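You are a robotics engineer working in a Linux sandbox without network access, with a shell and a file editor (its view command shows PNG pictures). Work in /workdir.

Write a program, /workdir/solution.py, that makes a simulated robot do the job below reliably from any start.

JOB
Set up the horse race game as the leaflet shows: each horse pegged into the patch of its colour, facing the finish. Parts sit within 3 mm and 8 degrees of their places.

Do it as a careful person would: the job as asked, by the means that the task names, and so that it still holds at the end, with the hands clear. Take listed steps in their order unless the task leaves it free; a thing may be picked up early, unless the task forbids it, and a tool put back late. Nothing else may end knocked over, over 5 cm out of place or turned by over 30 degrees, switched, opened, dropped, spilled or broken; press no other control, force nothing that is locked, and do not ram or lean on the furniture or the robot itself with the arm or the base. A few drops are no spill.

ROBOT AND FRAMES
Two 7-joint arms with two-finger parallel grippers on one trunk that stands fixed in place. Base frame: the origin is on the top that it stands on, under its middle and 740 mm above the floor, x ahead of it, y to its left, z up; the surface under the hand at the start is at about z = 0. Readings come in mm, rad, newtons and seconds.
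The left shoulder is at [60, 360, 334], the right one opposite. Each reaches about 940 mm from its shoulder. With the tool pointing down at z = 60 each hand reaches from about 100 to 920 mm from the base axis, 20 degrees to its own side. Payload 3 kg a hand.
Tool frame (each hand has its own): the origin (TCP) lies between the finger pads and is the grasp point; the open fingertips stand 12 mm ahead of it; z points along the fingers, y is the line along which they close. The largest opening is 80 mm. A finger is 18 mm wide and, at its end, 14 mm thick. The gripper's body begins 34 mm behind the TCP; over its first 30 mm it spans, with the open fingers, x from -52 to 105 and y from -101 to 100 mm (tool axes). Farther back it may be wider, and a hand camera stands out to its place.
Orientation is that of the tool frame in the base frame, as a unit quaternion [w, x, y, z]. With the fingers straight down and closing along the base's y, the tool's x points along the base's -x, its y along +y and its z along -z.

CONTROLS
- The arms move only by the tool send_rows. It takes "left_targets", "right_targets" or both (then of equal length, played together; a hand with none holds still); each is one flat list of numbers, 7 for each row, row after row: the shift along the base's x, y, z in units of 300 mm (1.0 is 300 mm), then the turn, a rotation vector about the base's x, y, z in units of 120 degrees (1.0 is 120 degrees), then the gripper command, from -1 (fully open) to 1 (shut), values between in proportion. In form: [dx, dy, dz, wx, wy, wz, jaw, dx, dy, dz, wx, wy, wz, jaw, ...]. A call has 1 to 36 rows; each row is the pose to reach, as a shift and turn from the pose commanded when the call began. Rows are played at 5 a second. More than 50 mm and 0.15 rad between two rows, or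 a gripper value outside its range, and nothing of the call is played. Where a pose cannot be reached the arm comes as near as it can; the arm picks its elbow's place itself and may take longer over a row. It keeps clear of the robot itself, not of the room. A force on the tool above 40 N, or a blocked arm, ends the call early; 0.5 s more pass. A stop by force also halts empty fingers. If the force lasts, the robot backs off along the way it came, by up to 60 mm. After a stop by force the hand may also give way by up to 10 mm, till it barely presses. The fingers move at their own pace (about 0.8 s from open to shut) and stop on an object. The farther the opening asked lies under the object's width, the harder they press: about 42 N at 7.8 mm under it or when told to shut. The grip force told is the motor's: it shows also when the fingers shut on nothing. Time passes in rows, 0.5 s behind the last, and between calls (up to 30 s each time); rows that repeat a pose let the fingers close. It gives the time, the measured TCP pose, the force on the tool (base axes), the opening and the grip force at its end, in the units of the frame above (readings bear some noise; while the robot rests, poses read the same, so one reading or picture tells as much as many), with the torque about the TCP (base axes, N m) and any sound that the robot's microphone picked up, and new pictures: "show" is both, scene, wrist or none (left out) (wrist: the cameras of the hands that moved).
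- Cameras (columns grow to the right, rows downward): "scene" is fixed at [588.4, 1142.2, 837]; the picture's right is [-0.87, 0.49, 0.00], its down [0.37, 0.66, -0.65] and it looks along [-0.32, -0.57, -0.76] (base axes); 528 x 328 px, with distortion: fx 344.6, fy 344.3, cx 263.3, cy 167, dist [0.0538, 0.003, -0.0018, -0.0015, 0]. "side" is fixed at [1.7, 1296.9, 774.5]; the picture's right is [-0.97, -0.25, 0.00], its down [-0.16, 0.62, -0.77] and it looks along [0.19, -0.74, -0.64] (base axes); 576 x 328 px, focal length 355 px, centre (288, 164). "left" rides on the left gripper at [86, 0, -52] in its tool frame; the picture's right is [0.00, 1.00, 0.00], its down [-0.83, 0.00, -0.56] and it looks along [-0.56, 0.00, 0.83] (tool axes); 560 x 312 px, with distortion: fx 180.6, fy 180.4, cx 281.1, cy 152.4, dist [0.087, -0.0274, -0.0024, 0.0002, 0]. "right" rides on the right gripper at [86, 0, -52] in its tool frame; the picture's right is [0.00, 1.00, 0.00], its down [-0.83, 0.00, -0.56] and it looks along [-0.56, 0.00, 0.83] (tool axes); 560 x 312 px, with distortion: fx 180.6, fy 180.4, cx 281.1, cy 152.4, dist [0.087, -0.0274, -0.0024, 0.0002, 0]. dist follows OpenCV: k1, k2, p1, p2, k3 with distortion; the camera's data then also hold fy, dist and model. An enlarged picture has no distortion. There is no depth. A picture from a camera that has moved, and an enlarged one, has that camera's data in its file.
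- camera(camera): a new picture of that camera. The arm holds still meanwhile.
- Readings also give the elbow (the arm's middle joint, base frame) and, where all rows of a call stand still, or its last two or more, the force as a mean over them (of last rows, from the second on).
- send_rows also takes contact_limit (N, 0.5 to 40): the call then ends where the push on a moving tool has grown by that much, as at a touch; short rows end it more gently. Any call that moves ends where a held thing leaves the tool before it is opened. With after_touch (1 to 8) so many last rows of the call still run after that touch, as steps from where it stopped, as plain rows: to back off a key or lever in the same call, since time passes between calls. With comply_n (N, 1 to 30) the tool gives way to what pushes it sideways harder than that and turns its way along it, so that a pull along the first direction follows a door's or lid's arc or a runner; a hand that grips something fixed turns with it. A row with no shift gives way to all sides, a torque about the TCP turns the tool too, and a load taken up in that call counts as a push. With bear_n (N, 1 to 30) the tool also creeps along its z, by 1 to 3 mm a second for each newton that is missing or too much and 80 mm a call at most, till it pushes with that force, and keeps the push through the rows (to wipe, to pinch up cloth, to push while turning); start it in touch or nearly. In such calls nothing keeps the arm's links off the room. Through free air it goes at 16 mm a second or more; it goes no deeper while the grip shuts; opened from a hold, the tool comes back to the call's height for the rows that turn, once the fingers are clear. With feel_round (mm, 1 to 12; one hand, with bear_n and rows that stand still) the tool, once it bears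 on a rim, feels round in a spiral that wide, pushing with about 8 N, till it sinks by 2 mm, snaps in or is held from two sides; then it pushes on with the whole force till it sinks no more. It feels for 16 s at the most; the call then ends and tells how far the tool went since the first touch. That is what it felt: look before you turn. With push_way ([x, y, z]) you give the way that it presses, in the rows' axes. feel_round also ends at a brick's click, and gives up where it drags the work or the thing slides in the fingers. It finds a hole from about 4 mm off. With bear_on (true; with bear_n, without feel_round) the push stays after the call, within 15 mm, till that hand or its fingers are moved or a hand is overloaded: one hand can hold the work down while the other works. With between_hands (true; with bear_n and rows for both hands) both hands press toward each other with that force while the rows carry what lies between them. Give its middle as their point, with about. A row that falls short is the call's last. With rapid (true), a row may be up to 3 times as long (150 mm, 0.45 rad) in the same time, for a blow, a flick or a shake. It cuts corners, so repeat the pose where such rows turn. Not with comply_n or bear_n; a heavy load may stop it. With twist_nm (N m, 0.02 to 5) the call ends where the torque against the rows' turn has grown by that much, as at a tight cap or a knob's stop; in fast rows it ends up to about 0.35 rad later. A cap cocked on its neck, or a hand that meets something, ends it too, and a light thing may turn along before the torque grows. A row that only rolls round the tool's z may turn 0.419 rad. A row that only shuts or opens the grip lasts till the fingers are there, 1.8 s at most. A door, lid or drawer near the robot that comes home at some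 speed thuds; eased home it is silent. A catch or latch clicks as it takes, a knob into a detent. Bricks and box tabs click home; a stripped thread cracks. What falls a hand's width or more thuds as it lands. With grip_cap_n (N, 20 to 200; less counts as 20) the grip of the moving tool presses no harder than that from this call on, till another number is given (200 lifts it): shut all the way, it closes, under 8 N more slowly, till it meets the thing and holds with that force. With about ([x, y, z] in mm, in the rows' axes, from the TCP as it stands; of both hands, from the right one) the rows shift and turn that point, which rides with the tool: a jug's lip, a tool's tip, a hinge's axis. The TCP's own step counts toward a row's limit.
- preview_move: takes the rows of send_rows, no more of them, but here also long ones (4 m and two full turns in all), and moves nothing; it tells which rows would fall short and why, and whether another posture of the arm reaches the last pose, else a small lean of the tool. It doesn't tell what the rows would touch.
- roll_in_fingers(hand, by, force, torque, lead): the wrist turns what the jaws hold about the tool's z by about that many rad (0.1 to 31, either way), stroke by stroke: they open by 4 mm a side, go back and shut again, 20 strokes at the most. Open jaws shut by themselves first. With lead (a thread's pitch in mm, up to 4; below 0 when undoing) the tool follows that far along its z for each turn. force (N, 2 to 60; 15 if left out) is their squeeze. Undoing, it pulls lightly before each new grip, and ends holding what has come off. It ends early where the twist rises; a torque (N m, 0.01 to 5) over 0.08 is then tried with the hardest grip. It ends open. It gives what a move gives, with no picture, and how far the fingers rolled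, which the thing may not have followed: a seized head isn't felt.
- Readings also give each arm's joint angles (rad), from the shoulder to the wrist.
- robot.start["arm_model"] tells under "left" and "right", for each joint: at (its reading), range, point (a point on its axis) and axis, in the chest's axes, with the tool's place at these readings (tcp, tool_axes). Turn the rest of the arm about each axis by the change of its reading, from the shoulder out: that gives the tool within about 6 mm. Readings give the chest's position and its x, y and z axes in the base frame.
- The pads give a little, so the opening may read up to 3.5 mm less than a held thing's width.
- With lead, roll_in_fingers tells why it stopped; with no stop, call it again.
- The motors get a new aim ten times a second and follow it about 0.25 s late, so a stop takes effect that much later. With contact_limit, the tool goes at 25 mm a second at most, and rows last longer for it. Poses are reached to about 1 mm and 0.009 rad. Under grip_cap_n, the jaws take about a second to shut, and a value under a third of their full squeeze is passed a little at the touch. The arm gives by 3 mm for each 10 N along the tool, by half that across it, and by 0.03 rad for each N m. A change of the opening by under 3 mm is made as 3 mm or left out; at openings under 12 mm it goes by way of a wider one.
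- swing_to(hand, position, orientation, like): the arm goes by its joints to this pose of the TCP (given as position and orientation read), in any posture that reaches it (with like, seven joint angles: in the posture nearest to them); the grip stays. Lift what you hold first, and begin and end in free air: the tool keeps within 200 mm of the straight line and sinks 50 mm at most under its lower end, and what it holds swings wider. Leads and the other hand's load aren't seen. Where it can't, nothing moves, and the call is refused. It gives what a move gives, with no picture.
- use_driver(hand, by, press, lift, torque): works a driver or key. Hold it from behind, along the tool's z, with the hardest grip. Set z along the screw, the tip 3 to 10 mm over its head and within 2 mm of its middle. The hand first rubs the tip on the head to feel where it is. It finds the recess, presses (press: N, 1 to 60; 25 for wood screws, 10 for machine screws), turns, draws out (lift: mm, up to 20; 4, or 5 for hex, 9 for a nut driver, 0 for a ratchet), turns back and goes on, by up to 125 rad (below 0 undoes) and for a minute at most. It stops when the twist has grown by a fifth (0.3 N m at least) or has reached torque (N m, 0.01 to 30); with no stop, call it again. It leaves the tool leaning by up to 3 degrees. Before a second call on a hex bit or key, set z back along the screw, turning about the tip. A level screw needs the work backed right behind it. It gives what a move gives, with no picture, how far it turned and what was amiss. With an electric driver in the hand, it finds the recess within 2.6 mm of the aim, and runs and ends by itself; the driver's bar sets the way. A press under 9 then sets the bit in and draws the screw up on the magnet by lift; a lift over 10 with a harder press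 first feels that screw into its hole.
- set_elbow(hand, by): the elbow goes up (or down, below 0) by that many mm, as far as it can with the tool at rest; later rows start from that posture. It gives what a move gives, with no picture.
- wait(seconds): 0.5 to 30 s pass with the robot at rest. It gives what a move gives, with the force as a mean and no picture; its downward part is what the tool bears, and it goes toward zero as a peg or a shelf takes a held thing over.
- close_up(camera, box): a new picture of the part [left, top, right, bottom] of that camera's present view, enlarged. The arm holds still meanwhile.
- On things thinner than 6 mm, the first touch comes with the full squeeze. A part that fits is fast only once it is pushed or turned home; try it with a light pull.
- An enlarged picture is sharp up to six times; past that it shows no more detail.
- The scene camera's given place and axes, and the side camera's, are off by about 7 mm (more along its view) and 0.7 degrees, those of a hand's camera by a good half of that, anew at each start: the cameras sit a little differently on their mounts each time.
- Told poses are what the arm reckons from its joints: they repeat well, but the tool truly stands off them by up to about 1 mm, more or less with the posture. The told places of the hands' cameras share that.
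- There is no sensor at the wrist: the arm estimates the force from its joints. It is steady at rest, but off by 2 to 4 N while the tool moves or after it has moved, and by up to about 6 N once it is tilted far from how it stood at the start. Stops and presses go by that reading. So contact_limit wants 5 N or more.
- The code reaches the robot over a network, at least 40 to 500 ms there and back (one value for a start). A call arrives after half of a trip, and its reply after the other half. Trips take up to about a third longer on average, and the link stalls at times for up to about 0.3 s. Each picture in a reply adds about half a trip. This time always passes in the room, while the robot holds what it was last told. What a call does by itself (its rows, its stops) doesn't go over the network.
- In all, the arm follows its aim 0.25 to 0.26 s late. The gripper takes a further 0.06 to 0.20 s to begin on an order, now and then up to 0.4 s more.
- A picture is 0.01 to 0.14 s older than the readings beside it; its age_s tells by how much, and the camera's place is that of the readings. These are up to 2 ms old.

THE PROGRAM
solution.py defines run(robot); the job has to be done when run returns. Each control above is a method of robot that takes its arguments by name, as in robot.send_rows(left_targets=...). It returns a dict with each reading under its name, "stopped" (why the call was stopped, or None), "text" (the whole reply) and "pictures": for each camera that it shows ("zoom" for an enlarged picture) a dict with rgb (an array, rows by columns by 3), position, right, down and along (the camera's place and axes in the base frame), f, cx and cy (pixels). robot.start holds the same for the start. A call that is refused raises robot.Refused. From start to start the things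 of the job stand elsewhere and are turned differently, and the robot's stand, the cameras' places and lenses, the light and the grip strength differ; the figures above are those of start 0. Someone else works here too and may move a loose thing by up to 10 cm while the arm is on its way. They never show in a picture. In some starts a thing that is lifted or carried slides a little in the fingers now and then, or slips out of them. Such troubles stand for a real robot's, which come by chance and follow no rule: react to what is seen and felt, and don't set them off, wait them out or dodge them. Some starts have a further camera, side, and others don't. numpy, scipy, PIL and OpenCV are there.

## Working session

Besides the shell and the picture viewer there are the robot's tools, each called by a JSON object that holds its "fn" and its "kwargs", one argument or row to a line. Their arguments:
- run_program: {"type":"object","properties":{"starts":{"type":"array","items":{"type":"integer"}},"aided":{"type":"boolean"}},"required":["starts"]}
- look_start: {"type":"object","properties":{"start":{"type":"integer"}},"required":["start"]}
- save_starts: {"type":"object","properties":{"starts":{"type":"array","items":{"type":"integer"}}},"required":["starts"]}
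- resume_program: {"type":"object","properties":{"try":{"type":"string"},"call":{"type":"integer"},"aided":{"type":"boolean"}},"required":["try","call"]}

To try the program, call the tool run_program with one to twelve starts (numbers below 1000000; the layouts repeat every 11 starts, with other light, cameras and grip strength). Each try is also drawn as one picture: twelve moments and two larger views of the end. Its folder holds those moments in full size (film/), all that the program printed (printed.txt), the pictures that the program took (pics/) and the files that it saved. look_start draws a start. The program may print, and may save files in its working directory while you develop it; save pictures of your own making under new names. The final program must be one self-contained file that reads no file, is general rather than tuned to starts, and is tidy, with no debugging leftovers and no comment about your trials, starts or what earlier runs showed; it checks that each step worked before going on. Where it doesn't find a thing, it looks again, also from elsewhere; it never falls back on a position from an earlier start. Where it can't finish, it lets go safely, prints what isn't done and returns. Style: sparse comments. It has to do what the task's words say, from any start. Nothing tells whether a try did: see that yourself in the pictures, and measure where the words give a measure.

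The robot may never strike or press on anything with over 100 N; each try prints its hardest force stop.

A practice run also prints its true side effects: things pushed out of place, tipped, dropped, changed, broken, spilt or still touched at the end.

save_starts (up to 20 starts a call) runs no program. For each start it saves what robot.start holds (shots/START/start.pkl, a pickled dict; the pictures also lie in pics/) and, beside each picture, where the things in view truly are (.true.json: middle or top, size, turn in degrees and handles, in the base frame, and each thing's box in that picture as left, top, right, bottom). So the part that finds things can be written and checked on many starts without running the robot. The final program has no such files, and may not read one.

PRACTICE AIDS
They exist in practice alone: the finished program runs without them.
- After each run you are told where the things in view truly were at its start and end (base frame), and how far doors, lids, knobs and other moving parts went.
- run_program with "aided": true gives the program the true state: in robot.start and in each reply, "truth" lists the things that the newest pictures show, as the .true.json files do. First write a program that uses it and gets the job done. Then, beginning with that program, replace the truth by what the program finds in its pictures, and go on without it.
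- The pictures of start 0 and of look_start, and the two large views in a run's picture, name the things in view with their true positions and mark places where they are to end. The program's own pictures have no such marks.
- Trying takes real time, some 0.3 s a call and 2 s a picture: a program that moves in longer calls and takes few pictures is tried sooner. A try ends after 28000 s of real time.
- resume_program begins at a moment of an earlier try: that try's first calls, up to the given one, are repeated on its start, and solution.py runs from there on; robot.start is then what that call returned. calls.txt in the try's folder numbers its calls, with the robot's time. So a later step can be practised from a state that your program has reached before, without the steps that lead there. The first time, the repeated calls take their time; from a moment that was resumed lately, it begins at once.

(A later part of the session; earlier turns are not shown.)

```bash
cd /workdir; ls; wc -l src/*; cat dev/mk.sh; cat dev/wrap.py; ls runs | tail -15
```

```text
dev
pics
runs
shots
solution.py
src
src_bak1
src_bak10
src_bak11
src_bak12
src_bak13
src_bak14
src_bak15
src_bak2
src_bak3
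src_bak4
src_bak5
src_bak6
src_bak7
src_bak8
src_bak9
start0
   147 src/a_geometry.py
   140 src/b2_models.py
   157 src/b_shapes.py
   117 src/c_kinematics.py
   111 src/d2_matching.py
   163 src/d_vision.py
   306 src/e_motion.py
   137 src/f_cell.py
   123 src/g_finding.py
   340 src/h_planning.py
   264 src/i_survey.py
   391 src/j_job.py
  2396 total
#!/bin/sh
cd /workdir; cat src/a_geometry.py src/b_shapes.py src/b2_models.py src/c_kinematics.py src/d_vision.py src/d2_matching.py src/g_finding.py src/e_motion.py src/f_cell.py src/h_planning.py src/i_survey.py src/j_job.py "$@" > solution.py


# DEV
import pickle,time,sys,io,traceback
np.set_printoptions(precision=1,suppress=True,linewidth=220)
def _show(way):
    if not way[1]: return 'NO WAY'
    o=f'{way[0]:.1f}'
    for st in way[1]:
        if isinstance(st,Station):
            if st.T is None: continue
            o+=f' [{st.arm.side[0]} c{st.cost:.1f} tilt{angle(st.T[:3,2],-Z_AXIS):.0f} roll{np.degrees(np.arcsin(st.T[2,1])):.0f} at{inv(st.hold.T)[:3,3].round()} w{st.hold.width:.0f}+{st.opening-st.hold.width:.0f}{"" if st.closing is EYE else " HINGE"}]'
        else: o+=f' <meet {st.giver.chain.frames(st.giving)[0,6,:3,3].round()} w{st.hold.width:.0f}>'
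    return o
_K=np.array([1,1,1,57.3,57.3,57.3])
class _Rec:
    def __init__(s,robot,log):
        s.robot,s.start,s.Refused,s.log,s.n,s.t=robot,robot.start,robot.Refused,log,0,0
        s.out=open('rec.pkl','wb'); pickle.dump(robot.start,s.out); s.truth=[]
    def __getattr__(s,name):
        def f(**k):
            s.n+=1
            if s.n>1800: s.log('CALL CAP'); raise SystemExit('call cap')
            try: r=getattr(s.robot,name)(**k)
            except s.Refused as e:
                pickle.dump((name,k,str(e)),s.out); s.log('  REFUSED',name,k.get('hand'),np.array(k.get('position',0)),str(e)[:160]); raise
            q=dict(r); q['pictures']={c:dict(p,rgb=cv2.imencode('.png',p['rgb'])[1].tobytes()) for c,p in r.get('pictures',{}).items()}
            pickle.dump((name,k,q),s.out); s.out.flush(); s.t=r.get('t',s.t); s.truth=r.get('truth') or s.truth
            if name=='send_rows' and r['stopped']:
                sd='left' if 'left_targets' in k else 'right'
                s.log('   rows',sd[0],len(k[sd+'_targets'])//7,np.array(r[sd+'_position']),'F',np.array(r[sd+'_force']),'w',r[sd+'_grip_width'],str(r['stopped']).split('):')[-1][:50])
            if name=='swing_to' and r['stopped']: s.log('   SWING STOPPED',r['text'][:300])
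            for line in r.get('text','').split('\n'):
                if 'sound' in line.lower() or 'heard' in line.lower(): s.log('   SOUND',line[:200])
            return r
        return f
def _snapper(G,R,path):
    """dumps cell states at each advance and stock-taking"""
    import pickle
    out=open(path,'wb'); V=G['View']; init=V.__init__; seen={}
    def init2(s,picture,cast=1,mount=G['EYE'],blockers=()):
        init(s,picture,cast,mount,blockers); s.args=(picture,cast)
    V.__init__=init2
    def solid(b): return ('box',b.T,b.half) if hasattr(b,'half') else ('ball',b.centre,b.extent)
    def state(c):
        things=[c.board,c.leaflet]+c.blocks+c.parts
        return dict(n=R.n,surveyed=c.surveyed,truth=R.truth,things=[(t.T,t.known,t.not_at) for t in things],
                    arms=[dict({k:getattr(a,k) for k in('T','q','width','mount','hold','grasp','opening','reluctance','barred','rest')},load=c.parts.index(a.load) if a.load else None) for a in c.arms])
    def view(v):
        if getattr(v,'key',None) is None:
            v.key=len(seen); seen[v.key]=1; p,cast=v.args
            pickle.dump(('view',v.key,dict(p,rgb=G['cv2'].imencode('.png',p['rgb'])[1].tobytes()),cast,G['inv'](v.told)@v.T,[solid(b) for b in v.blockers]),out)
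        return v.key
    adv,stock=G['advance'],G['take_stock']
    def advance(c,name,slot,*a):
        pickle.dump(('advance',state(c),name,slot),out); out.flush(); return adv(c,name,slot,*a)
    def take_stock(c,views,*a,**k):
        pickle.dump(('stock',state(c),[view(v) for v in views]),out); out.flush(); return stock(c,views,*a,**k)
    G['advance'],G['take_stock']=advance,take_stock
_run=run
def run(robot):
    G=globals(); file=open('log.txt','w'); t0=time.process_time()
    def log(*a): print(f'{R.n:4d} {R.t:6.1f} {time.process_time()-t0:4.0f}',*a,file=file,flush=True)
    R=_Rec(robot,log); depth=[]; sup=[]; held=[]; G['LOG']=log; _snapper(G,R,'snap.pkl')
    def tr(name,centre):
        ts=[t for t in R.truth if name in t['name']]
        if not ts: return ''
        t=min(ts,key=lambda t:np.linalg.norm(centre-t['centre'])); return f"| true {np.array(t['centre'])-centre} yaw {t['yaw']} tilt {t.get('tilt')}"
    def hook(name,before=None,after=None):
        f=G[name]
        def g(*a,**k):
            if before: before(*a,**k)
            depth.append(name)
            try: r=f(*a,**k)
            except Halt as e:
                if len(depth)<4 and name!='advance': log('HALT in',name,e)
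                raise
            except Exception:
                log('BUG in',name,traceback.format_exc()); raise
            finally: depth.pop()
            if after: after(r,*a,**k)
            return r
        G[name]=g
    names={HORSE:'horse',FENCE:'fence',CUP:'cup',POST:'post',BEAM:'beam',BOARD:'board'}
    def refined(r,shape,T,views,*a,**k):
        sup.append(r[1])
        if depth and depth[-1] in('inspect','aim','hand_over','review'):
            v=views[0]; ax=v.tool if depth[-1]=='gauge' else EYE; C=apply(r[0],shape.centre)
            d=np.r_[(C-apply(T,shape.centre))@ax[:3,:3],untwist(r[0]@inv(T))[3:]@ax[:3,:3]*57.3]
            log('    fit',depth[-1],names[shape],f'{r[1]:.2f}',d,f'yaw {heading(r[0][:3,0]):.1f} tilt {angle(r[0][:3,2],Z_AXIS):.1f}',tr(names[shape],C))
    hook('refine',None,refined)
    hook('glimpse_board',None,lambda r,c:log('glimpse',round(r.score,2),r.T is not None and (r.T[:2,3],round(heading(r.T[:3,0])))))
    hook('find_board',None,lambda r,c:log('board',c.board.T[:3,3],round(heading(c.board.T[:3,0]),1)))
    hook('align_camera',None,lambda r,a,*_:log('align',a.side,r,untwist(a.mount)*_K,a.cell.board.T[:3,3],round(heading(a.cell.board.T[:3,0]),1)))
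    hook('tour',None,lambda r,*a,**k:log('tour',[v.eye for v in r]))
    hook('search',None,lambda r,th,*a,**k:log('   search',th.name,[(round(float(f.score),2),*apply(f.T,th.shape.centre).round().astype(int).tolist()) for f in r[:5]]))
    hook('tumbled_finds',None,lambda r,th,*a,**k:log('   tumbled',th.name,[(round(float(f.score),2),*apply(f.T,th.shape.centre).round().astype(int).tolist(),round(angle(f.T[:3,2],Z_AXIS))) for f in ranked(r)[:4]]))
    hook('is_doubtful',None,lambda r,th,*a:r and log('   doubtful',th.name))
    hook('take_stock',None,lambda r,c,v,*a:log('stock; missing',[p.name for p in c.parts+c.blocks if not p.known],c.leaflet.T is not None))
    hook('hunt',lambda c,p,*a:log('HUNT',p.name),lambda r,c,p,*a:log(' found',p.name,p.centre,f'tilt {angle(p.T[:3,2],Z_AXIS):.0f}',len(p.rivals),tr(p.name,p.centre)))
    hook('plan',None,lambda r,c,p,g:log(' plan',p.name,p.centre,_show(r)))
    hook('fill',lambda c,n,s:log('=== ',n,s[:3,3]))
    for n in('pick','hand_over','place'): hook(n,(lambda n:lambda *a:log(' ',n))(n))
    for n in('inspect','aim'): hook(n)
    hook('close_on',None,lambda r,a,h:log('   closed',r,a.width,h.width))
    hook('insert',None,lambda r,a,t,*_:log('   INSERT',r,round(height_over(a,t),1),(a.T-t)[:3,3]))
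    def gauged(r,a,v,**k):
        d=a.hold@inv(a.grasp); C=a.load.centre
        log('    gauge',' '.join(f'{s:.2f}' for s in sup[:8]),f'n{len(sup)} {max(sup):.2f}','SLID' if a.grasp is not held[0] else '',(a.hold-held[0])[:3,3],(untwist(a.hold@inv(held[0]))*_K)[3:],f'tilt {angle(a.load.T[:3,2],Z_AXIS):.1f}',tr(names[a.load.shape],C))
    def gauging(a,v,**k): sup.clear(); held[:]=[a.grasp]
    hook('gauge',gauging,gauged)
    hook('check_seat',lambda *a:sup.clear(),lambda r,c,p,seat,v:log('    seat',p.name,r,p.T is seat,' '.join(f'{s:.2f}' for s in sup),tr(names[p.shape],apply(seat,p.shape.centre))))
    hook('right_way_up',None,lambda r,sh,T,v,b:r is not T and depth[-1:]!=['search'] and log('    FLIP',names[sh],depth[-1:],apply(T,sh.centre),r[:3,2]))
    hook('advance'); hook('get_ready'); hook('hindrance',None,lambda r,*a:log('  hindrance',[p.name for p in r]))
    hook('review',lambda c:log('REVIEW')); hook('set_aside',lambda *a:log('SET ASIDE'))
    hook('make_room',lambda c,p,g:log('MAKE ROOM',p.name,p.centre))
    hook('shove',lambda c,p,s:log('SHOVE',p.name,p.centre,s.arm.side,f'tilt {angle(s.T[:3,2],-Z_AXIS):.0f}',s.T[:3,3],s.closing[:3,3]),lambda r,c,p,s:log('  shoved to',p.centre,tr(p.name,p.centre)))
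    _run(R); log('end')
048_start1437
048_start1438
048_start1439
048_start1440
049_start1540
049_start1541
049_start1542
049_start1543
049_start1544
049_start1545
049_start1546
049_start1547
049_start1548
049_start1549
049_start1550
```

```bash
cd /workdir; cat src/j_job.py
```

```text
# ---------------------------------------------------------------- handling the parts

TOUCH, MOST_SHOVES = 8, 8
STAGES = (6, 11) + (len(SLOTS),) * 4
HELD_FAST, HELD_LOOSELY = (1, .6, 1, .8, .5, .8), (5, .6, 5, .8, 8, .8)


def inspect(arm, part):
    """Fits a resting part to a new picture, in each pose that it was thought to have: the picture, and its pose or None.

    Less will do for a part that was doubted and then found again.
    """
    shape, finds = part.shape, [Find(max(BORNE_OUT - .12 * part.is_sure, .52 - .08 * part.doubts), None)]
    view, blockers = arm.look(shape.corners(part.T, 18)), arm.cell.obstructions(part)
    for guess in [part.T] + part.rivals:
        T, support = refine(shape, guess, [view], on_level(shape, guess, .6), blockers=blockers)
        if shape.offset(T, guess) < 8:
            finds.append(Find(support - .03 * (guess is not part.T), right_way_up(shape, T, [view], blockers)))
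    part.rivals = []
    return view, ranked(finds)[0].T


def gauge(arm, view, pressed=False):
    """Measures how the held part lies between the fingers, which counts as changed only where that fits clearly better.

    A part that was just pressed down on two pegs may have turned about the pads, but hardly slid along them.
    """
    part, blockers = arm.load, arm.cell.obstructions(arm.load)

    def fit(slack, x=0, z=0, pitch=0):
        start = view.tool @ shift(x, 0, z) @ turn("y", pitch) @ arm.grasp
        T, support = refine(part.shape, start, [view], slack, view.tool, blockers=blockers)
        return support, inv(view.tool) @ T

    support, hold = fit(HELD_FAST)
    if pressed:
        fits = [fit(HELD_FAST, pitch=pitch) for pitch in ((0,) if part.shape.is_round else (-9, -6, -3, 3, 6, 9))]
    else:
        fits = [fit(HELD_LOOSELY, *slip) for slip in [np.zeros(3), *np.diag([4, 4, 7]), *-np.diag([4, 4, 7])]]
    if support < BORNE_OUT + .1 * (not pressed):
        fits += [fit(HELD_LOOSELY, *slip) for slip in lattice((0, -9, 9), (0, -9, 9, 18), (0, -14, 14, -28, 28))]
    better, slid = max(fits, key=lambda pair: pair[0])
    if better > max(support + .06, BORNE_OUT):
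        arm.take(part, slid)
    elif support > BORNE_OUT:
        arm.hold = hold
    seen, arm.is_gauged = view.tool @ arm.hold, max(support, better) > BORNE_OUT
    if arm.is_gauged and right_way_up(part.shape, seen, [view], blockers) is not seen:
        arm.take(part, arm.hold @ FLIPS[part.shape].T)
    part.T = arm.T @ arm.hold
    return max(support, better)


def close_on(arm, hold):
    """Shuts the fingers; True if what they have is as wide as meant."""
    opening = arm.opening
    arm.grip(0)
    if abs(arm.width - hold.width) < 4.5:
        return True
    arm.grip(opening)
    return False


def pick(cell, part, station):
    arm = station.arm
    arm.other.park()
    arm.grip(station.opening)
    arm.approach(station.q, up=RISE)
    view, seen = inspect(arm, part)
    if seen is None:
        part.doubts += 1
        if part.doubts > 2:
            arm.barred.append(station.q)
        return hunt(cell, part, [view])
    if part.shape.offset(seen, part.T) > 8:
        part.T = seen
        return
    target = seen @ inv(part.T) @ station.T @ inv(view.tool) @ arm.T
    across = (station.T if part.shape.is_round else part.T @ inv(station.hold.T))[:3, 1]
    way_in = shift(*22 * unit(Z_AXIS - across[2] * across))
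    touched = arm.slide(shift(z=RISE - 30) @ way_in @ target, way_in @ target, target, contact_limit=TOUCH)
    if touched and arm.T[2, 3] > target[2, 3] + 2:
        arm.rise(1.5)
    short = max(0, arm.T[2, 3] - target[2, 3])
    if short > 8.5 or not close_on(arm, station.hold):
        arm.rise(RISE)
        arm.barred.append(station.q)
        part.known = False
        raise Halt(f"the {part.name} was missed")
    arm.take(part, inv(shift(z=short) @ target) @ target @ station.hold.T)
    for margin in (12, 40, 40):
        arm.rise(RISE)
        support = gauge(arm, arm.look(part.shape.corners(part.T, margin)))
        if (support > BORNE_OUT or margin > 12) and apply(part.T, part.shape.hull)[:, 2].min() > 20:
            break


def hand_over(part, meeting):
    giver, taker = meeting.giver, meeting.taker
    taker.park()
    taker.grip(meeting.hold.width + 14)
    giver.approach(meeting.giving)
    taker.approach(meeting.taking, back=BACK_OFF)
    planned = giver.hold
    gauge(giver, giver.look(part.shape.corners(part.T, 12)))
    if part.shape.offset(planned, giver.hold) > 5:
        return
    view = taker.look(part.shape.corners(part.T, 15))
    seen, support = refine(part.shape, part.T, [view], (2, 2, 2, .6, .6, .6), giver.T)
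    target = (seen if support > BORNE_OUT else part.T) @ inv(planned) @ meeting.T @ inv(view.tool) @ taker.T
    taker.slide(target @ shift(z=8 - BACK_OFF), target, contact_limit=TOUCH)
    if np.linalg.norm((taker.T - target)[:3, 3]) > 3.5 or not close_on(taker, meeting.hold):
        taker.slide(taker.T @ shift(z=-BACK_OFF), contact_limit=2 * TOUCH)
        taker.barred.append(meeting.taking)
        raise Halt(f"the {part.name} was not handed over")
    giver.load = None
    taker.take(part, inv(meeting.T) @ planned)
    giver.grip(giver.width + 11)
    giver.slide(giver.T @ shift(z=-BACK_OFF), contact_limit=2 * TOUCH)
    giver.park()
    gauge(taker, taker.look(part.shape.corners(part.T, 12)))


def aim(arm, seat):
    """The tool pose that brings the held part to a pose on the board, by one picture of both."""
    cell, part = arm.cell, arm.load
    view = arm.look(np.vstack([part.shape.corners(part.T, 6), part.shape.corners(cell.board.T @ seat, 30)]))
    gauge(arm, view)
    blockers = cell.part_solids()
    board, support = refine(BOARD, cell.board.T, [view], (5, 5, 1, .15, .15, 2), blockers=blockers, most=900)
    if support < BORNE_OUT or np.linalg.norm(((board - cell.board.T) @ seat)[:3, 3]) > BOARD_DRIFT:
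        arm.rise(RISE)
        find_board(cell)
        raise Halt("the board was not where it had been")
    cell.move_floor(cell.board, levelled(board, cell.board.T[2, 3]))
    return board @ seat @ inv(arm.hold) @ inv(view.tool) @ arm.T


def height_over(arm, target):
    """How far the higher end of the held part is from being down."""
    ends = apply(arm.hold, arm.load.shape.corners())
    return (apply(arm.T, ends) - apply(target, ends))[:, 2].max()


def insert(arm, target, seat):
    """Lowers the held part onto its place, feeling for the holes if it stands on their rims; True once it is down."""
    part, hold = arm.load, arm.hold
    arm.slide(shift(z=PEG + 3) @ target, shift(z=-4) @ target, step=4, contact_limit=6)
    landed = height_over(arm, target)
    if arm.is_gauged and 3 < landed < PEG + 8:
        arm.feel_down()
    if not -8 < height_over(arm, target) < max(6, landed - PEG + 2):
        return False
    view = arm.look(part.shape.corners(part.T, 12))
    seen, support = refine(part.shape, seat, [view], SEAT_SLACK, seat, blockers=arm.cell.obstructions(part))
    is_seen_down = support > max(BORNE_OUT, gauge(arm, view, pressed=True) - .05) and part.shape.offset(seen, seat) < 3.5
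    return is_seen_down or part.shape.offset(hold, arm.hold) < 5


def push_home(arm, closing):
    """Turns a fence that stands ajar about its one peg, between loosened fingers, till the other peg drops in."""
    arm.load = None
    arm.grip(19)
    home = closing @ arm.T
    arm.slide(shift(*6 * unit((home - arm.T)[:3, 3])) @ home, step=2, contact_limit=6)
    arm.slide(home, step=3)


def release(arm, opening):
    arm.load = None
    arm.grip(opening)
    arm.rise(RISE)


def confirm_seat(arm, part, seat):
    """Checks that a part just let go is down, from right above and, if that leaves a doubt, from other sides."""
    cell, view = arm.cell, arm.look(part.shape.corners(seat, 18))
    part.T = seat
    part.known = check_seat(cell, part, seat, [view])
    if not cell.is_seated(part):
        hunt(cell, part)
    if not cell.is_seated(part):
        raise Halt(f"the {part.name} is not down")


def place(cell, part, slot, station):
    arm = station.arm
    seat = inv(cell.board.T) @ station.T @ station.hold.T
    arm.other.park()
    arm.approach(station.q, up=RISE)
    target = aim(arm, seat)
    for _ in range(3):
        if part.shape.offset(station.hold.T, arm.hold) > 5:
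            return arm.rise(max(0, target[2, 3] + RISE - arm.T[2, 3]))
        arm.slide(shift(z=max(0, PEG + 5 - height_over(arm, target))) @ arm.T, shift(z=PEG + 9) @ target, contact_limit=2 * TOUCH)
        target = aim(arm, seat)
        if part.shape.offset(station.hold.T, arm.hold) <= 5 and insert(arm, target, cell.board.T @ slot):
            if station.closing is not EYE:
                push_home(arm, station.closing)
            release(arm, station.opening + 6 * (station.closing is not EYE))
            return confirm_seat(arm, part, cell.board.T @ slot)
    arm.rise(RISE)
    arm.barred.append(station.q)
    raise Halt(f"the {part.name} did not go in")


def set_aside(cell, arm):
    """Lays the held part down on a free spot of the table, if it can in a way in which it rests."""
    part, things, opening = arm.load, cell.solids(arm.load), min(80, arm.width + 14)
    spots, rng = table_spots(cell), np.random.default_rng(len(arm.barred))
    spots = spots[clearance(cell.leaflet.solids() + KEEP_OFF, spots, 100) > 70]
    hanging = shift(z=2 + arm.outline()[:, 2].max()) @ DOWNWARD @ arm.hold
    for rests in (resting_poses(part.shape, [0]), [hanging]):
        poses = np.array([shift(x, y) @ turn("z", rng.uniform(0, 360)) @ rng.choice(rests) @ rng.choice(part.shape.symmetries)
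                          for x, y, _ in rng.choice(spots, 3000)])
        tools = poses @ inv(arm.hold)
        free = (tools[:, 2, 2] < -.4) & (clearance(things[1:], apply(poses, part.shape.hull)).min(1) > 20)
        tools = tools[free & (clearance(things, apply(tools, hand_points(opening, fine=False))).min(1) > 1)][:200]
        q, cost = arm.free_postures(tools, shift(z=RISE) @ tools, things, arm.other.berth(arm.other.rest))
        if np.isfinite(cost).any():
            arm.other.park()
            arm.approach(q[cost.argmin()], up=RISE)
            return put_down(arm)
    raise Halt(f"there is no room to lay down the {part.name}")


def put_down(arm):
    """Lowers the held part till it bears on something, and lets go."""
    part = arm.load
    arm.slide(shift(z=-apply(part.T, part.shape.hull)[:, 2].min() - 5) @ arm.T, contact_limit=6)
    part.known = False
    release(arm, min(80, arm.width + 14))


def shove(cell, part, station):
    """Moves a part along with the shut fingers, set behind it or bearing lightly on its top."""
    arm, way = station.arm, unit(station.closing[:3, 3])
    arm.other.park()
    arm.grip(0)
    arm.approach(station.q, up=RISE)
    view, seen = inspect(arm, part)
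    if seen is None and (part.doubts < 2 or not part.is_sure):
        part.doubts += 1
        part.not_at += [part.centre] * (not part.is_sure)
        return hunt(cell, part, [view])
    if seen is not None and part.shape.offset(seen, part.T) > 8:
        part.T = seen
        return
    moved, on_top = np.zeros(3) if seen is None else apply(seen, part.shape.centre) - part.centre, station.hold is ON_TOP
    moved = moved - 4 * Z_AXIS if on_top else (moved @ way) * way
    start, part.known = shift(*moved) @ station.T @ inv(view.tool) @ arm.T, False
    if not arm.slide(shift(z=30) @ start, shift(z=10) @ start, contact_limit=TOUCH):
        arm.slide(start, step=2, contact_limit=6)
    if arm.T[2, 3] < start[2, 3] + (9 if on_top else 2.5):
        start = shift(z=-2 * on_top) @ arm.T
        arm.slide(start, station.closing @ start, contact_limit=TOUCH + 10 * on_top)
        part.T = shift(*(arm.T - start)[:2, 3]) @ part.T
        if not on_top:
            arm.slide(shift(*-4 * way) @ arm.T)
    arm.rise(RISE)
    if arm.T[2, 3] < start[2, 3] + RISE / 2:
        arm.slide(shift(z=RISE) @ start, contact_limit=TOUCH)


# ---------------------------------------------------------------- the job

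def choose(cell, parts, goal):
    """That one of the parts that is easiest to bring to the goal, and the way; those on or right by the board come first."""
    strays = [part for part in parts if clearance(cell.board.solids(), part.centre, 50) < 40 and part.shoves < MOST_SHOVES]
    best = None
    for part in sorted(strays or parts, key=lambda part: np.linalg.norm(part.centre - goal[:3, 3])):
        if best is None or best[0] > HANDOVER_COST + 2:
            way = *plan(cell, part, goal), part
            best = min(best or way, way, key=lambda way: way[0])
    return best[2], best[1]


def make_room(cell, part, goal):
    """Moves a part that has no way to its goal, or one that is in the way there, to where it is easier to handle."""
    blocked = not leavings(cell, part, goal, holds_of(part.shape), cell.arms, 2)
    spot = goal[:3, 3] if blocked else part.centre
    gaps = {other: clearance(other.solids(), spot, 200) for other in cell.loose()}
    gaps.update({other: 45 for other in hindrance(cell, part, goal, spot)})
    near = [other for other in gaps if gaps[other] < 110 and other.shoves < MOST_SHOVES]
    for other in sorted(near, key=lambda other: gaps[other] + 30 * other.shoves):
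        other.shoves += 1
        for station in takings(cell, other, holds_of(other.shape), 2)[:1]:
            pick(cell, other, station)
            return set_aside(cell, station.arm) if station.arm.load else None
        station = None if cell.is_seated(other) else shoving(cell, other)
        if station:
            return shove(cell, other, station)
    part.known = False
    raise Stuck(f"there is no way to bring the {part.name} to its place")


def advance(cell, name, slot):
    """Takes the next step towards having a part in this slot."""
    for part in cell.parts:
        if part.T is not None and not part.known:
            attempt(hunt, cell, part)
            return
    parts, goal = [part for part in cell.parts if part.name == name and not cell.is_seated(part)], cell.board.T @ slot
    if any(arm.load not in parts + [None] for arm in cell.arms):
        return empty_hands(cell)
    if name == "beam" and "post" in dict(cell.unfilled()):
        raise Stuck("the posts are not up")
    if not any(part.known for part in parts):
        return hunt(cell, parts[0])
    part, steps = choose(cell, [part for part in parts if cell.holder(part)] or [part for part in parts if part.known], goal)
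    if not steps and cell.holder(part):
        set_aside(cell, cell.holder(part))
    elif not steps:
        make_room(cell, part, goal)
    elif not cell.holder(part):
        pick(cell, part, steps[0])
    elif len(steps) > 2:
        hand_over(part, steps[1])
    else:
        place(cell, part, slot, steps[1])


def attempt(step, *arguments):
    """Takes a step, and gives the trouble that ended it, if any."""
    try:
        step(*arguments)
    except Exception as trouble:
        print("Setback:", trouble)
        return trouble
    return None


def empty_hands(cell):
    for arm in cell.arms:
        for _ in range(3):
            if arm.load:
                attempt(set_aside, cell, arm)
        if arm.load:
            attempt(put_down, arm)


def fill(cell, name, slot):
    """Works at a slot till it is filled or too much has gone wrong, starting afresh with empty hands now and then."""
    for _ in range(3):
        for arm in cell.arms:
            arm.barred.clear()
        setbacks = []
        for _ in range(24):
            if not cell.is_filled(name, slot) and len(setbacks) < 4 and not any(isinstance(trouble, Stuck) for trouble in setbacks):
                setbacks += filter(None, [attempt(advance, cell, name, slot)])
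        empty_hands(cell)
        if Lost in map(type, setbacks):
            return


def review(cell):
    """Checks the board and each part on it from above, and from other sides what is left in doubt."""
    slots, views = {part: inv(cell.board.T) @ part.T for part in cell.parts if cell.is_seated(part)}, []
    for _ in range(3):
        for view in tour(cell, np.array([part.centre for part in slots]), views) if slots else ():
            confirm_board(cell, view)
            views.append(view)
        for part, slot in slots.items():
            part.known = check_seat(cell, part, cell.board.T @ slot, views)
        slots = {part: slot for part, slot in slots.items() if not cell.is_seated(part)}


def set_up(cell, slots):
    """Fills these slots in their order and checks them, at once where something was heard to fall."""
    for count, step in enumerate(slots):
        fill(cell, *step)
        if cell.heard_fall:
            cell.heard_fall = False
            attempt(review, cell)
            for earlier in slots[:count + 1]:
                fill(cell, *earlier)
    attempt(review, cell)


def run(robot):
    cell = Cell(robot)
    if any(attempt(get_ready, cell) is None for _ in range(2)):
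        for count in STAGES:
            if cell.unfilled():
                set_up(cell, SLOTS[:count])
    for arm in cell.arms:
        attempt(arm.park)
    undone = ", ".join(name for name, _ in cell.unfilled())
    print(f"Not set up: {undone}" if undone else "The game is set up.")
```

```bash
cd /workdir; cat src/c_kinematics.py src/e_motion.py
```

```text
# ---------------------------------------------------------------- arm and hand shapes

LINKS = [(0, 0, 0), (0, 0, -90), (0, 316, 90), (82.5, 0, 90), (-82.5, 384, -90), (0, 0, 90), (88, 207, 90)]
JOINT_SIGNS = {"left": [-1, 1, -1, -1, -1, -1, -1], "right": [1, 1, 1, -1, 1, -1, 1]}
JOINT_ZEROS = np.array([0, 0, 0, 0, 0, np.pi, np.pi])
SWIVELS = np.radians([0, 180] + [s * a for a in (3, 7, 12, 19, 28, 40, 55, 70, 88, 108, 130, 155) for s in (1, -1)])
# Balls round the right arm's links: frame, centre, radius. The left arm is its mirror image.
BALLS = np.array([
    (0, 0, 0, -105, 66), (1, 0, 0, 0, 62), (1, 0, 0, 72, 62), (1, 0, 0, -72, 62),
    (2, 0, 0, -215, 66), (2, 0, 0, -145, 58), (2, 15, 0, -75, 62),
    (3, 0, 0, 55, 60), (3, 0, 0, -55, 60), (4, 0, 0, -290, 62), (4, 0, 0, -215, 58),
    (4, 0, 45, -150, 45), (4, 0, 85, -85, 38), (4, 0, 78, 0, 56), (5, 0, 0, 0, 55),
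    (6, 0, 0, -250, 50), (6, 0, 0, -200, 48), (6, 0, 0, -150, 48)], float)
UPPER_ARM, ELBOW, WRIST = 4, 7, 13
PALM = [Box((-20, -102, -110), (21, 102, -40)), Box((-17, -96, -42), (17, 96, -34)),
        Box((-53, -17, -85), (-20, 17, -45)), Box((-14, -13, -28), (14, 13, 1), shift(86, 0, -52) @ turn("y", -34)),
        Box((20, -6, -98), (80, 6, -68)), Box((-36, -50, -152), (36, 92, -110))]
DOWNWARD = turn("y", 180)
CAMERA = frame(unit([-0.8268, 0, -0.5624]), unit([-0.5624, 0, 0.8268]), (86, 0, -52))
TABLE = Box((-1200, -2000, -100), (1200, 2000, 0))
TRUNK = [Ball((0, 0, z), 51) for z in (10, 40, 70)] + [
    Box((-125, -30, 80), (75, 30, 117)), Box((-22, -22, 0), (22, 22, 900), shift(-10, 0, 115) @ turn("y", -13))]
COLUMNS = [Ball((60, y, z), r) for y in (-360, 360) for z, r in ((0, 78), (40, 75), (80, 70), (125, 64), (170, 60))]
FEET = [Box((-94, y - w, 0), (60, y + w, z)) for y in (-360, 360) for w, z in ((95, 25), (70, 110))]
STAND = TRUNK + COLUMNS + FEET
# The robot keeps this far from its own parts.
KEEP_OFF = ([solid.grown(4) for solid in TRUNK] + [solid.grown(8) for solid in FEET]
            + [Ball((60, y, z), 96) for y in (-354, 354) for z in (0, 35, 70, 105, 140)])


def fingers(width):
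    w = width / 2
    halves = [((-9, w, -6), (9, w + 15, 12)), ((-10, w + 9, -15), (10, w + 21, -6)),
              ((-11, w + 10, -34), (11, w + 27, -15))]
    return [Box(lo, hi, turn("z", a)) for lo, hi in halves for a in (0, 180)]


PALM_POINTS = np.vstack([b.skin(s) for b, s in zip(PALM, (13, 9, 16, 14, 20, 30))])
PALM_CORNERS = np.vstack([b.skin(36) for b in PALM])


@functools.lru_cache(64)
def hand_points(width, fine=True):
    if fine:
        return np.vstack([PALM_POINTS] + [b.skin(6.5) for b in fingers(width)])
    return np.vstack([PALM_CORNERS] + [b.skin(20) for b in fingers(width)])


HAND_COUNT = len(hand_points(80, fine=False))


class Chain:
    """Forward and inverse kinematics of one arm, in the joint angles that the robot tells."""

    def __init__(self, start, side):
        model = start["arm_model"][side]
        self.shoulder = np.array(start["chest position"]) + model["point"][0]
        self.low, self.high = np.array(model["range"]).T
        self.signs = np.array(JOINT_SIGNS[side])
        self.centres = BALLS[:, 1:4] * [1, -1 if side == "left" else 1, 1]

    def frames(self, q):
        q = np.atleast_2d(q) * self.signs + JOINT_ZEROS
        T, out = shift(*self.shoulder), []
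        for (a, d, alpha), t in zip(LINKS, q.T):
            Z = np.tile(shift(z=d), (len(t), 1, 1))
            Z[:, 0, 0], Z[:, 0, 1], Z[:, 1, 0], Z[:, 1, 1] = np.cos(t), -np.sin(t), np.sin(t), np.cos(t)
            ca, sa = np.cos(np.radians(alpha)), np.sin(np.radians(alpha))
            T = T @ np.array([[1, 0, 0, a], [0, ca, -sa, 0], [0, sa, ca, 0], [0, 0, 0, 1]]) @ Z
            out.append(T)
        return np.stack(out, 1)

    def balls(self, frames):
        F = frames[:, BALLS[:, 0].astype(int)]
        return (F[..., :3, :3] @ self.centres[..., None])[..., 0] + F[..., :3, 3]

    def postures(self, T):
        """All sampled postures for tool poses T (n, 4, 4): (n, k, 7), nan where there is none."""
        x7, y7, z7, p = (T[:, None, :3, i] for i in range(4))
        out = (p - 207 * z7 - self.shoulder) * [1, 1, 0]
        out = unit(out) + [0, 0, -1] * dot(unit(out), z7)[..., None]
        q7 = np.arctan2(-dot(out, y7), dot(out, x7)) + np.tile(SWIVELS, 4)
        bend, flip = (np.repeat(s, len(SWIVELS)) for s in ([1, -1, 1, -1], [1, 1, -1, -1]))
        cos, sin = (lambda a: np.cos(a)[..., None]), (lambda a: np.sin(a)[..., None])
        x6, y6 = x7 * cos(q7) - y7 * sin(q7), -z7
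        D = self.shoulder - (p - 207 * z7 - 88 * x6)
        upper, lower, lean = np.hypot(82.5, 316), np.hypot(82.5, 384), np.arctan2(384, -82.5)
        with np.errstate(invalid="ignore"):
            inner = np.arccos((upper ** 2 + lower ** 2 - dot(D, D)) / (2 * upper * lower))
            q4 = inner - lean - np.arctan2(316, -82.5)
            across, along = upper * np.cos(lean - inner) + 82.5, upper * np.sin(lean - inner) - 384
            dx, dy = dot(D, x6), dot(D, y6)
            q6 = np.arctan2(dx, dy) + bend * np.arccos(along / np.hypot(dx, dy))
            z5, x5 = x6 * sin(q6) + y6 * cos(q6), x6 * cos(q6) - y6 * sin(q6)
            x4 = (D - along[..., None] * z5) / across[..., None]
            q5 = np.arctan2(-dot(x5, np.cross(x4, z5)), dot(x5, x4))
            x3, z3 = x4 * cos(q4) - z5 * sin(q4), x4 * sin(q4) + z5 * cos(q4)
            q2, q1 = flip * np.arccos(z3[..., 2]), np.arctan2(flip * z3[..., 1], flip * z3[..., 0])
            c1, s1 = np.cos(q1), np.sin(q1)
            q3 = np.arctan2(x3[..., 1] * c1 - x3[..., 0] * s1,
                            (x3[..., 0] * c1 + x3[..., 1] * s1) * np.cos(q2) - x3[..., 2] * np.sin(q2))
            q = (np.stack([q1, q2, q3, q4, q5, q6, q7], -1) - JOINT_ZEROS) * self.signs
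            q = (q - self.low) % (2 * np.pi) + self.low
            q[~(self.slack(q) > 0.03).all(-1)] = np.nan
        return q

    def slack(self, q):
        return np.minimum(q - self.low, self.high - q)

    def strain(self, q):
        """How awkward postures are; infinite for none."""
        near_end = np.maximum(0, 1 - self.slack(q) / [.4, .3, .4, .2, .4, .3, .35]) ** 2
        stretched = np.maximum(0, 1.05 - q[..., 3]) ** 2 * 12
        cost = 2 * near_end.sum(-1) + stretched + q ** 2 @ [.05, .1, .5, 0, .3, 0, 0]
        return np.where(np.isnan(cost), np.inf, cost)



# ---------------------------------------------------------------- moving an arm

JOINT_PACE = np.array([1, 1, 1, 1, .7, .7, .5])
TRANSIT_GAP = 14


class Halt(Exception):
    """A step did not work out."""


class Refusal(Halt):
    """The robot would not make a move."""


class Stuck(Halt):
    """There is no step to take."""


class Lost(Stuck):
    """A part is nowhere to be seen."""


class Arm:
    def __init__(self, cell, side):
        self.cell, self.side = cell, side
        self.chain = Chain(cell.robot.start, side)
        self.lens = cell.robot.start["pictures"][side]
        self.cast, self.mount = colour_cast(self.lens["rgb"]), EYE
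        self.load = self.hold = self.grasp = None
        self.opening, self.reluctance, self.barred, self.is_gauged = 80.0, 0, [], False
        self.read(cell.robot.start)
        self.rest = self.q

    @property
    def other(self):
        return next(arm for arm in self.cell.arms if arm is not self)

    @property
    def is_parked(self):
        return self.travel(self.rest) < .2

    def read(self, reply):
        rotation = Rotation.from_quat(np.roll(reply[self.side + "_orientation"], -1))
        self.T = pose(rotation.as_matrix(), reply[self.side + "_position"])
        self.q = np.array(reply[self.side + "_joint angles"], float)
        self.width = reply[self.side + "_grip_width"]
        if self.load:
            self.load.T = self.T @ self.hold

    def take(self, part, hold):
        self.load, self.hold, self.grasp, part.rivals = part, hold, hold, []

    def held(self):
        return Hold(self.hold, self.width + 1, 0)

    def links(self, q=None):
        centres = self.chain.balls(self.chain.frames(self.q if q is None else q))[0]
        return [Ball(centre, radius) for centre, radius in zip(centres, BALLS[:, 4])]

    def hand(self, q=None):
        T = self.T if q is None else self.chain.frames(q)[0, 6]
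        return [box.at(T) for box in PALM + fingers(self.width)]

    def body(self):
        return self.links() + self.hand()

    def berth(self, q=None):
        """The arm and the stand as the other arm has to pass them."""
        return STAND + [ball.grown(10) for ball in self.links(q)] + self.hand(q)

    def outline(self):
        points = hand_points(self.width, fine=False)
        return np.vstack([points, apply(self.hold, self.load.shape.hull)]) if self.load else points

    def gaps(self, q, points, *groups):
        """For each posture its least gap to the arm itself, to what the robot keeps off, and to each group of solids."""
        frames = self.chain.frames(q)
        balls, X, radii = self.chain.balls(frames), apply(frames[:, 6], points), BALLS[:, 4]
        own = [np.linalg.norm(X - balls[:, i, None], axis=-1) - radii[i] for i in range(WRIST - 1)]
        own += [np.linalg.norm(balls[:, WRIST:] - balls[:, i, None], axis=-1) - radii[i] - radii[WRIST:] for i in range(ELBOW)]
        others = [[clearance(solids, X[:, :count]), clearance(solids, balls[:, UPPER_ARM:], 95) - radii[UPPER_ARM:]]
                  for solids, count in [(KEEP_OFF, HAND_COUNT)] + [(solids, None) for solids in groups]]
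        return np.column_stack([np.hstack(gaps).min(1) for gaps in [own] + others])

    def room(self, q, points, solids):
        return self.gaps(q, points, solids).min(1)

    def is_free(self, q):
        """Which postures are well up in free air while the other arm rests."""
        solids = self.cell.solids(self.load) + self.other.berth(self.other.rest) + self.cell.low_air()
        return self.room(q, self.outline(), solids) > TRANSIT_GAP + 6

    def travel(self, q, start=None):
        return np.abs((q - (self.q if start is None else start)) * JOINT_PACE).max(-1)

    def nearest_posture(self, T, like):
        options = self.chain.postures(T[None])[0]
        distance = np.nan_to_num(np.linalg.norm(options - like, axis=1), nan=np.inf)
        return options[distance.argmin()] if distance.min() < 2 else None

    def moved(self, q, up=0, back=0):
        """The posture near q with the tool raised or drawn back, or None."""
        return self.nearest_posture(shift(z=up) @ self.chain.frames(q)[0, 6] @ shift(z=-back), q)

    def folded(self, first, last):
        return np.array([first, -.45, 0, 2.35, 0, 1.24, last])

    def detours(self, goal):
        ends = [self.q, goal, (self.q + goal) / 2]
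        raised = [self.moved(q, rise) for q in ends for rise in (45, 110, 200, 320)]
        facing = [heading(self.chain.frames(q)[0, 6, :3, 3] - self.chain.shoulder) for q in ends[:2]]
        folded = [self.folded(np.radians(a) * self.chain.signs[0], q[6]) for a in facing + [0] for q in ends[:2]]
        eased = [(a + b) / 2 for a, b in zip(ends, (folded[0], folded[3]))]
        return [q for q in raised + folded + eased if q is not None]

    def byways(self, goal):
        """Free postures scattered round both ends of a way and between them."""
        centres = np.repeat([self.q, goal, self.q, goal, (self.q + goal) / 2], 60, 0)
        spread = np.repeat([.12, .12, .35, .35, .5], 60)[:, None] / JOINT_PACE
        q = centres + spread * np.random.default_rng(0).normal(size=centres.shape)
        free = (self.chain.strain(q) < 6) & (self.chain.slack(q).min(1) > .1) & self.is_free(q)
        return [posture for group, keep in zip(np.split(q, 5), np.split(free, 5)) for posture in group[keep][:6]]

    def route(self, goal, between, barred, dip=0):
        """Those of the postures between through which the goal is reached in free air, or None."""
        groups = [self.cell.solids(self.load), self.other.berth()] + [[layer.grown(-dip)] for layer in self.cell.low_air()]
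        nodes, points = [self.q, goal] + between, self.outline()
        tight = self.gaps(np.array(nodes[:2]), points, *groups) - 1.5
        if tight[1, :4].min() < 0:
            return None

        def passable(i, j):
            if any(self.travel(nodes[i], a) + self.travel(nodes[j], b) < .1 for a, b in barred):
                return False
            q = np.linspace(nodes[i], nodes[j], int(self.travel(nodes[j], nodes[i]) / .025) + 3)
            need = np.minimum(*(tight[k] + 40 * self.travel(q, nodes[k])[:, None] for k in (0, 1)))
            return (self.gaps(q, points, *groups) >= np.minimum(need, TRANSIT_GAP)).all()

        queue, reached = [(0, 0, (0,))], set()
        while queue:
            _, cost, path = heapq.heappop(queue)
            last = path[-1]
            if last in reached or (last and not passable(path[-2], last)):
                continue
            if last == 1:
                return [nodes[i] for i in path[1:]]
            reached.add(last)
            for i in set(range(len(nodes))) - reached:
                further = cost + .6 + self.travel(nodes[i], nodes[last])
                heapq.heappush(queue, (further + self.travel(nodes[i], goal), further, path + (i,)))
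        return None

    def legs(self, start, end):
        """Splits a swing so that the tool keeps near the straight line in each leg."""
        track = self.chain.frames(np.linspace(start, end, 9))[:, 6, :3, 3]
        bow = np.linalg.norm(track - np.linspace(track[0], track[-1], 9), axis=1).max()
        if bow < 130 and track[:, 2].min() > min(track[0, 2], track[-1, 2]) - 30:
            return [end]
        return self.legs(start, (start + end) / 2) + self.legs((start + end) / 2, end)

    def trace(self, q):
        """Rows along the track that the tool takes in a swing."""
        track = self.chain.frames(np.linspace(self.q, q, 200))[:, 6]
        steps = np.array([untwist(step) for step in inv(track[:-1]) @ track[1:]])
        length = np.cumsum(np.maximum(np.linalg.norm(steps[:, :3], axis=1) / 36, np.linalg.norm(steps[:, 3:], axis=1) / .11))
        marks = np.linspace(0, length[-1], int(length[-1]) + 2)[1:37]
        return self.rows(track[1:][np.searchsorted(length, marks - 1e-9)])

    def swing(self, q):
        """Goes to a posture by the joints, or by rows where the robot won't swing; False if it will do neither."""
        T = self.chain.frames(q)[0, 6]
        try:
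            reply = self.cell.call("swing_to", hand=self.side, position=T[:3, 3].tolist(), like=q.tolist(),
                                   orientation=np.roll(Rotation.from_matrix(T[:3, :3]).as_quat(), 1).tolist())
        except Refusal:
            rows = self.trace(q)
            if not self.reaches(rows):
                return False
            reply = self.cell.call("send_rows", **rows)
        self.check(reply)
        return True

    def follow(self, path):
        """Swings through postures till the arm has strayed from them; gives a stretch that was refused, if any."""
        for goal in path:
            start = self.q
            for q in self.legs(start, goal):
                if not self.swing(q):
                    return [(start, goal), (self.q, goal)]
                if self.travel(q) > .2:
                    return []
        return []

    def go(self, goal):
        """Brings the arm to a posture, or one with the same tool pose, through free air; False if there is no way."""
        barred, T = [], self.chain.frames(goal)[0, 6]
        for _ in range(7):
            between = self.detours(goal)
            path = self.route(goal, between, barred)
            if not path:
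                between += self.byways(goal)
                path = self.route(goal, between, barred) or self.route(goal, between, barred, dip=20)
            if not path or len(barred) > 6:
                break
            barred += self.follow(path)
            if np.abs(apply(self.T, PALM_CORNERS) - apply(T, PALM_CORNERS)).max() < 8:
                return True
        return False

    def rows(self, poses):
        moves = (poses[:, :3, 3] - self.T[:3, 3]) / 300
        spins = Rotation.from_matrix(poses[:, :3, :3] @ self.T[:3, :3].T).as_rotvec() / np.radians(120)
        return {self.side + "_targets": np.c_[moves, spins, np.full(len(poses), 1 - self.opening / 40)].ravel().tolist()}

    def line(self, goals, step):
        poses = [self.T]
        for goal in goals:
            start, change = poses[-1], untwist(inv(poses[-1]) @ goal)
            count = int(max(np.linalg.norm(change[:3]) / step, np.linalg.norm(change[3:]) / .1)) + 1
            poses += [start @ twist(change * k / count) for k in range(1, count + 1)]
        return self.rows(np.array(poses[1:37]))

    def reaches(self, rows):
        return "fall short" not in self.cell.robot.preview_move(**rows)["text"]

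    def slide(self, *goals, step=25, **options):
        """Moves the tool in straight lines; True if it was stopped on the way."""
        reply = self.cell.call("send_rows", **self.line(goals, step), **options)
        self.check(reply, may_stop=True)
        return bool(reply["stopped"])

    def feel_down(self):
        """Bears down lightly and feels round for a hole."""
        rows = self.rows(np.array([self.T] * 2))
        self.check(self.cell.call("send_rows", **rows, bear_n=10, feel_round=3, push_way=[0, 0, -1]), may_stop=True)

    def rise(self, height):
        self.slide(shift(z=min(height, 12)) @ self.T, shift(z=height) @ self.T)

    def grip(self, opening):
        self.opening = float(opening)
        self.cell.call("send_rows", **{self.side + "_targets": [0] * 6 + [1 - self.opening / 40]})

    def check(self, reply, may_stop=False):
        if self.load and self.width < 3:
            part, self.load = self.load, None
            part.known = False
            raise Halt(f"the {part.name} slipped out")
        if reply["stopped"] and not may_stop:
            raise Halt(f"the {self.side} arm was stopped")

    def choose_rest(self):
        """Folded, and turned as far outwards as the room allows."""
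        outward = np.sign(self.chain.shoulder[1]) * self.chain.signs[0]
        options = np.array([self.folded(outward * a, -.8) for a in np.radians([-20, 0, 20, 45, 70, 90])])
        free = self.room(options, hand_points(80, fine=False), self.cell.bounds()) > 20
        self.rest = options[np.flatnonzero(free).max(initial=0)]

    def park(self):
        return self.is_parked or self.go(self.rest)

    def approach(self, q, up=0, back=0):
        """Goes to above or behind a posture, which is barred from then on if there is no way right up to it."""
        goal = self.moved(q, up, back)
        if goal is None or not self.go(goal) or not self.reaches(self.line(self.chain.frames(q)[:, 6], 25)):
            self.barred.append(q)
            raise Halt(f"the {self.side} arm has no way there")

    def free_postures(self, poses, before, things, robot):
        """For each tool pose the easiest posture that is clear there and at the pose before it, and its cost."""
        options, earlier = self.chain.postures(poses), self.chain.postures(before)
        strain, hand = np.maximum(self.chain.strain(options), self.chain.strain(earlier)), hand_points(20, fine=False)
        strain[self.travel(options, earlier) > .7] = np.inf
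        for barred in self.barred:
            strain[self.travel(options, barred) < .2] = np.inf
            strain[np.linalg.norm((poses - self.chain.frames(barred)[0, 6])[:, :3, 3], axis=1) < 80] += 2.5
        q, cost = options[:, 0].copy(), np.full(len(poses), np.inf)
        for choice in strain.argsort(1).T[[0, 3, 7, 12]]:
            rows = np.flatnonzero(strain[np.arange(len(poses)), choice] < np.minimum(cost, 14))
            if len(rows):
                there, above = options[rows, choice[rows]], earlier[rows, choice[rows]]
                gap = np.min([self.room(there, hand[:0], things), self.room(there, hand, robot),
                              self.room(above, hand, things + robot)], 0)
                trial = strain[rows, choice[rows]] + 2 * crowding(gap * .4, 1.6)
                better = rows[trial < cost[rows]]
                q[better], cost[better] = options[better, choice[better]], trial[trial < cost[rows]]
        return q, cost

    def best_postures(self, poses):
        """For each tool pose the easiest posture and its cost."""
        q = self.chain.postures(poses)
        cost = self.chain.strain(q) + .35 * np.nan_to_num(self.travel(q))
        return q[np.arange(len(q)), cost.argmin(1)], cost.min(1)

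    def look(self, points, zoom=None):
        """A picture of the hand's camera that takes in these points."""
        d = apply(inv(self.T @ CAMERA @ self.mount), points)
        ray = d[:, :2] / np.maximum(d[:, 2:], 1)
        ray *= 1 + .06 * dot(ray, ray).clip(0, 1.5)[:, None]
        uv = ray * self.lens["f"] + [self.lens["cx"], self.lens["cy"]]
        view = View(self.cell.photograph(self.side, uv.min(0) - 4, uv.max(0) + 4, zoom), self.cast, self.mount)
        hand = [box.at(view.tool) for box in PALM[:3] + fingers(self.width)]
        view.blockers = hand + self.links()[:WRIST] + self.other.body() + STAND
        return view
```

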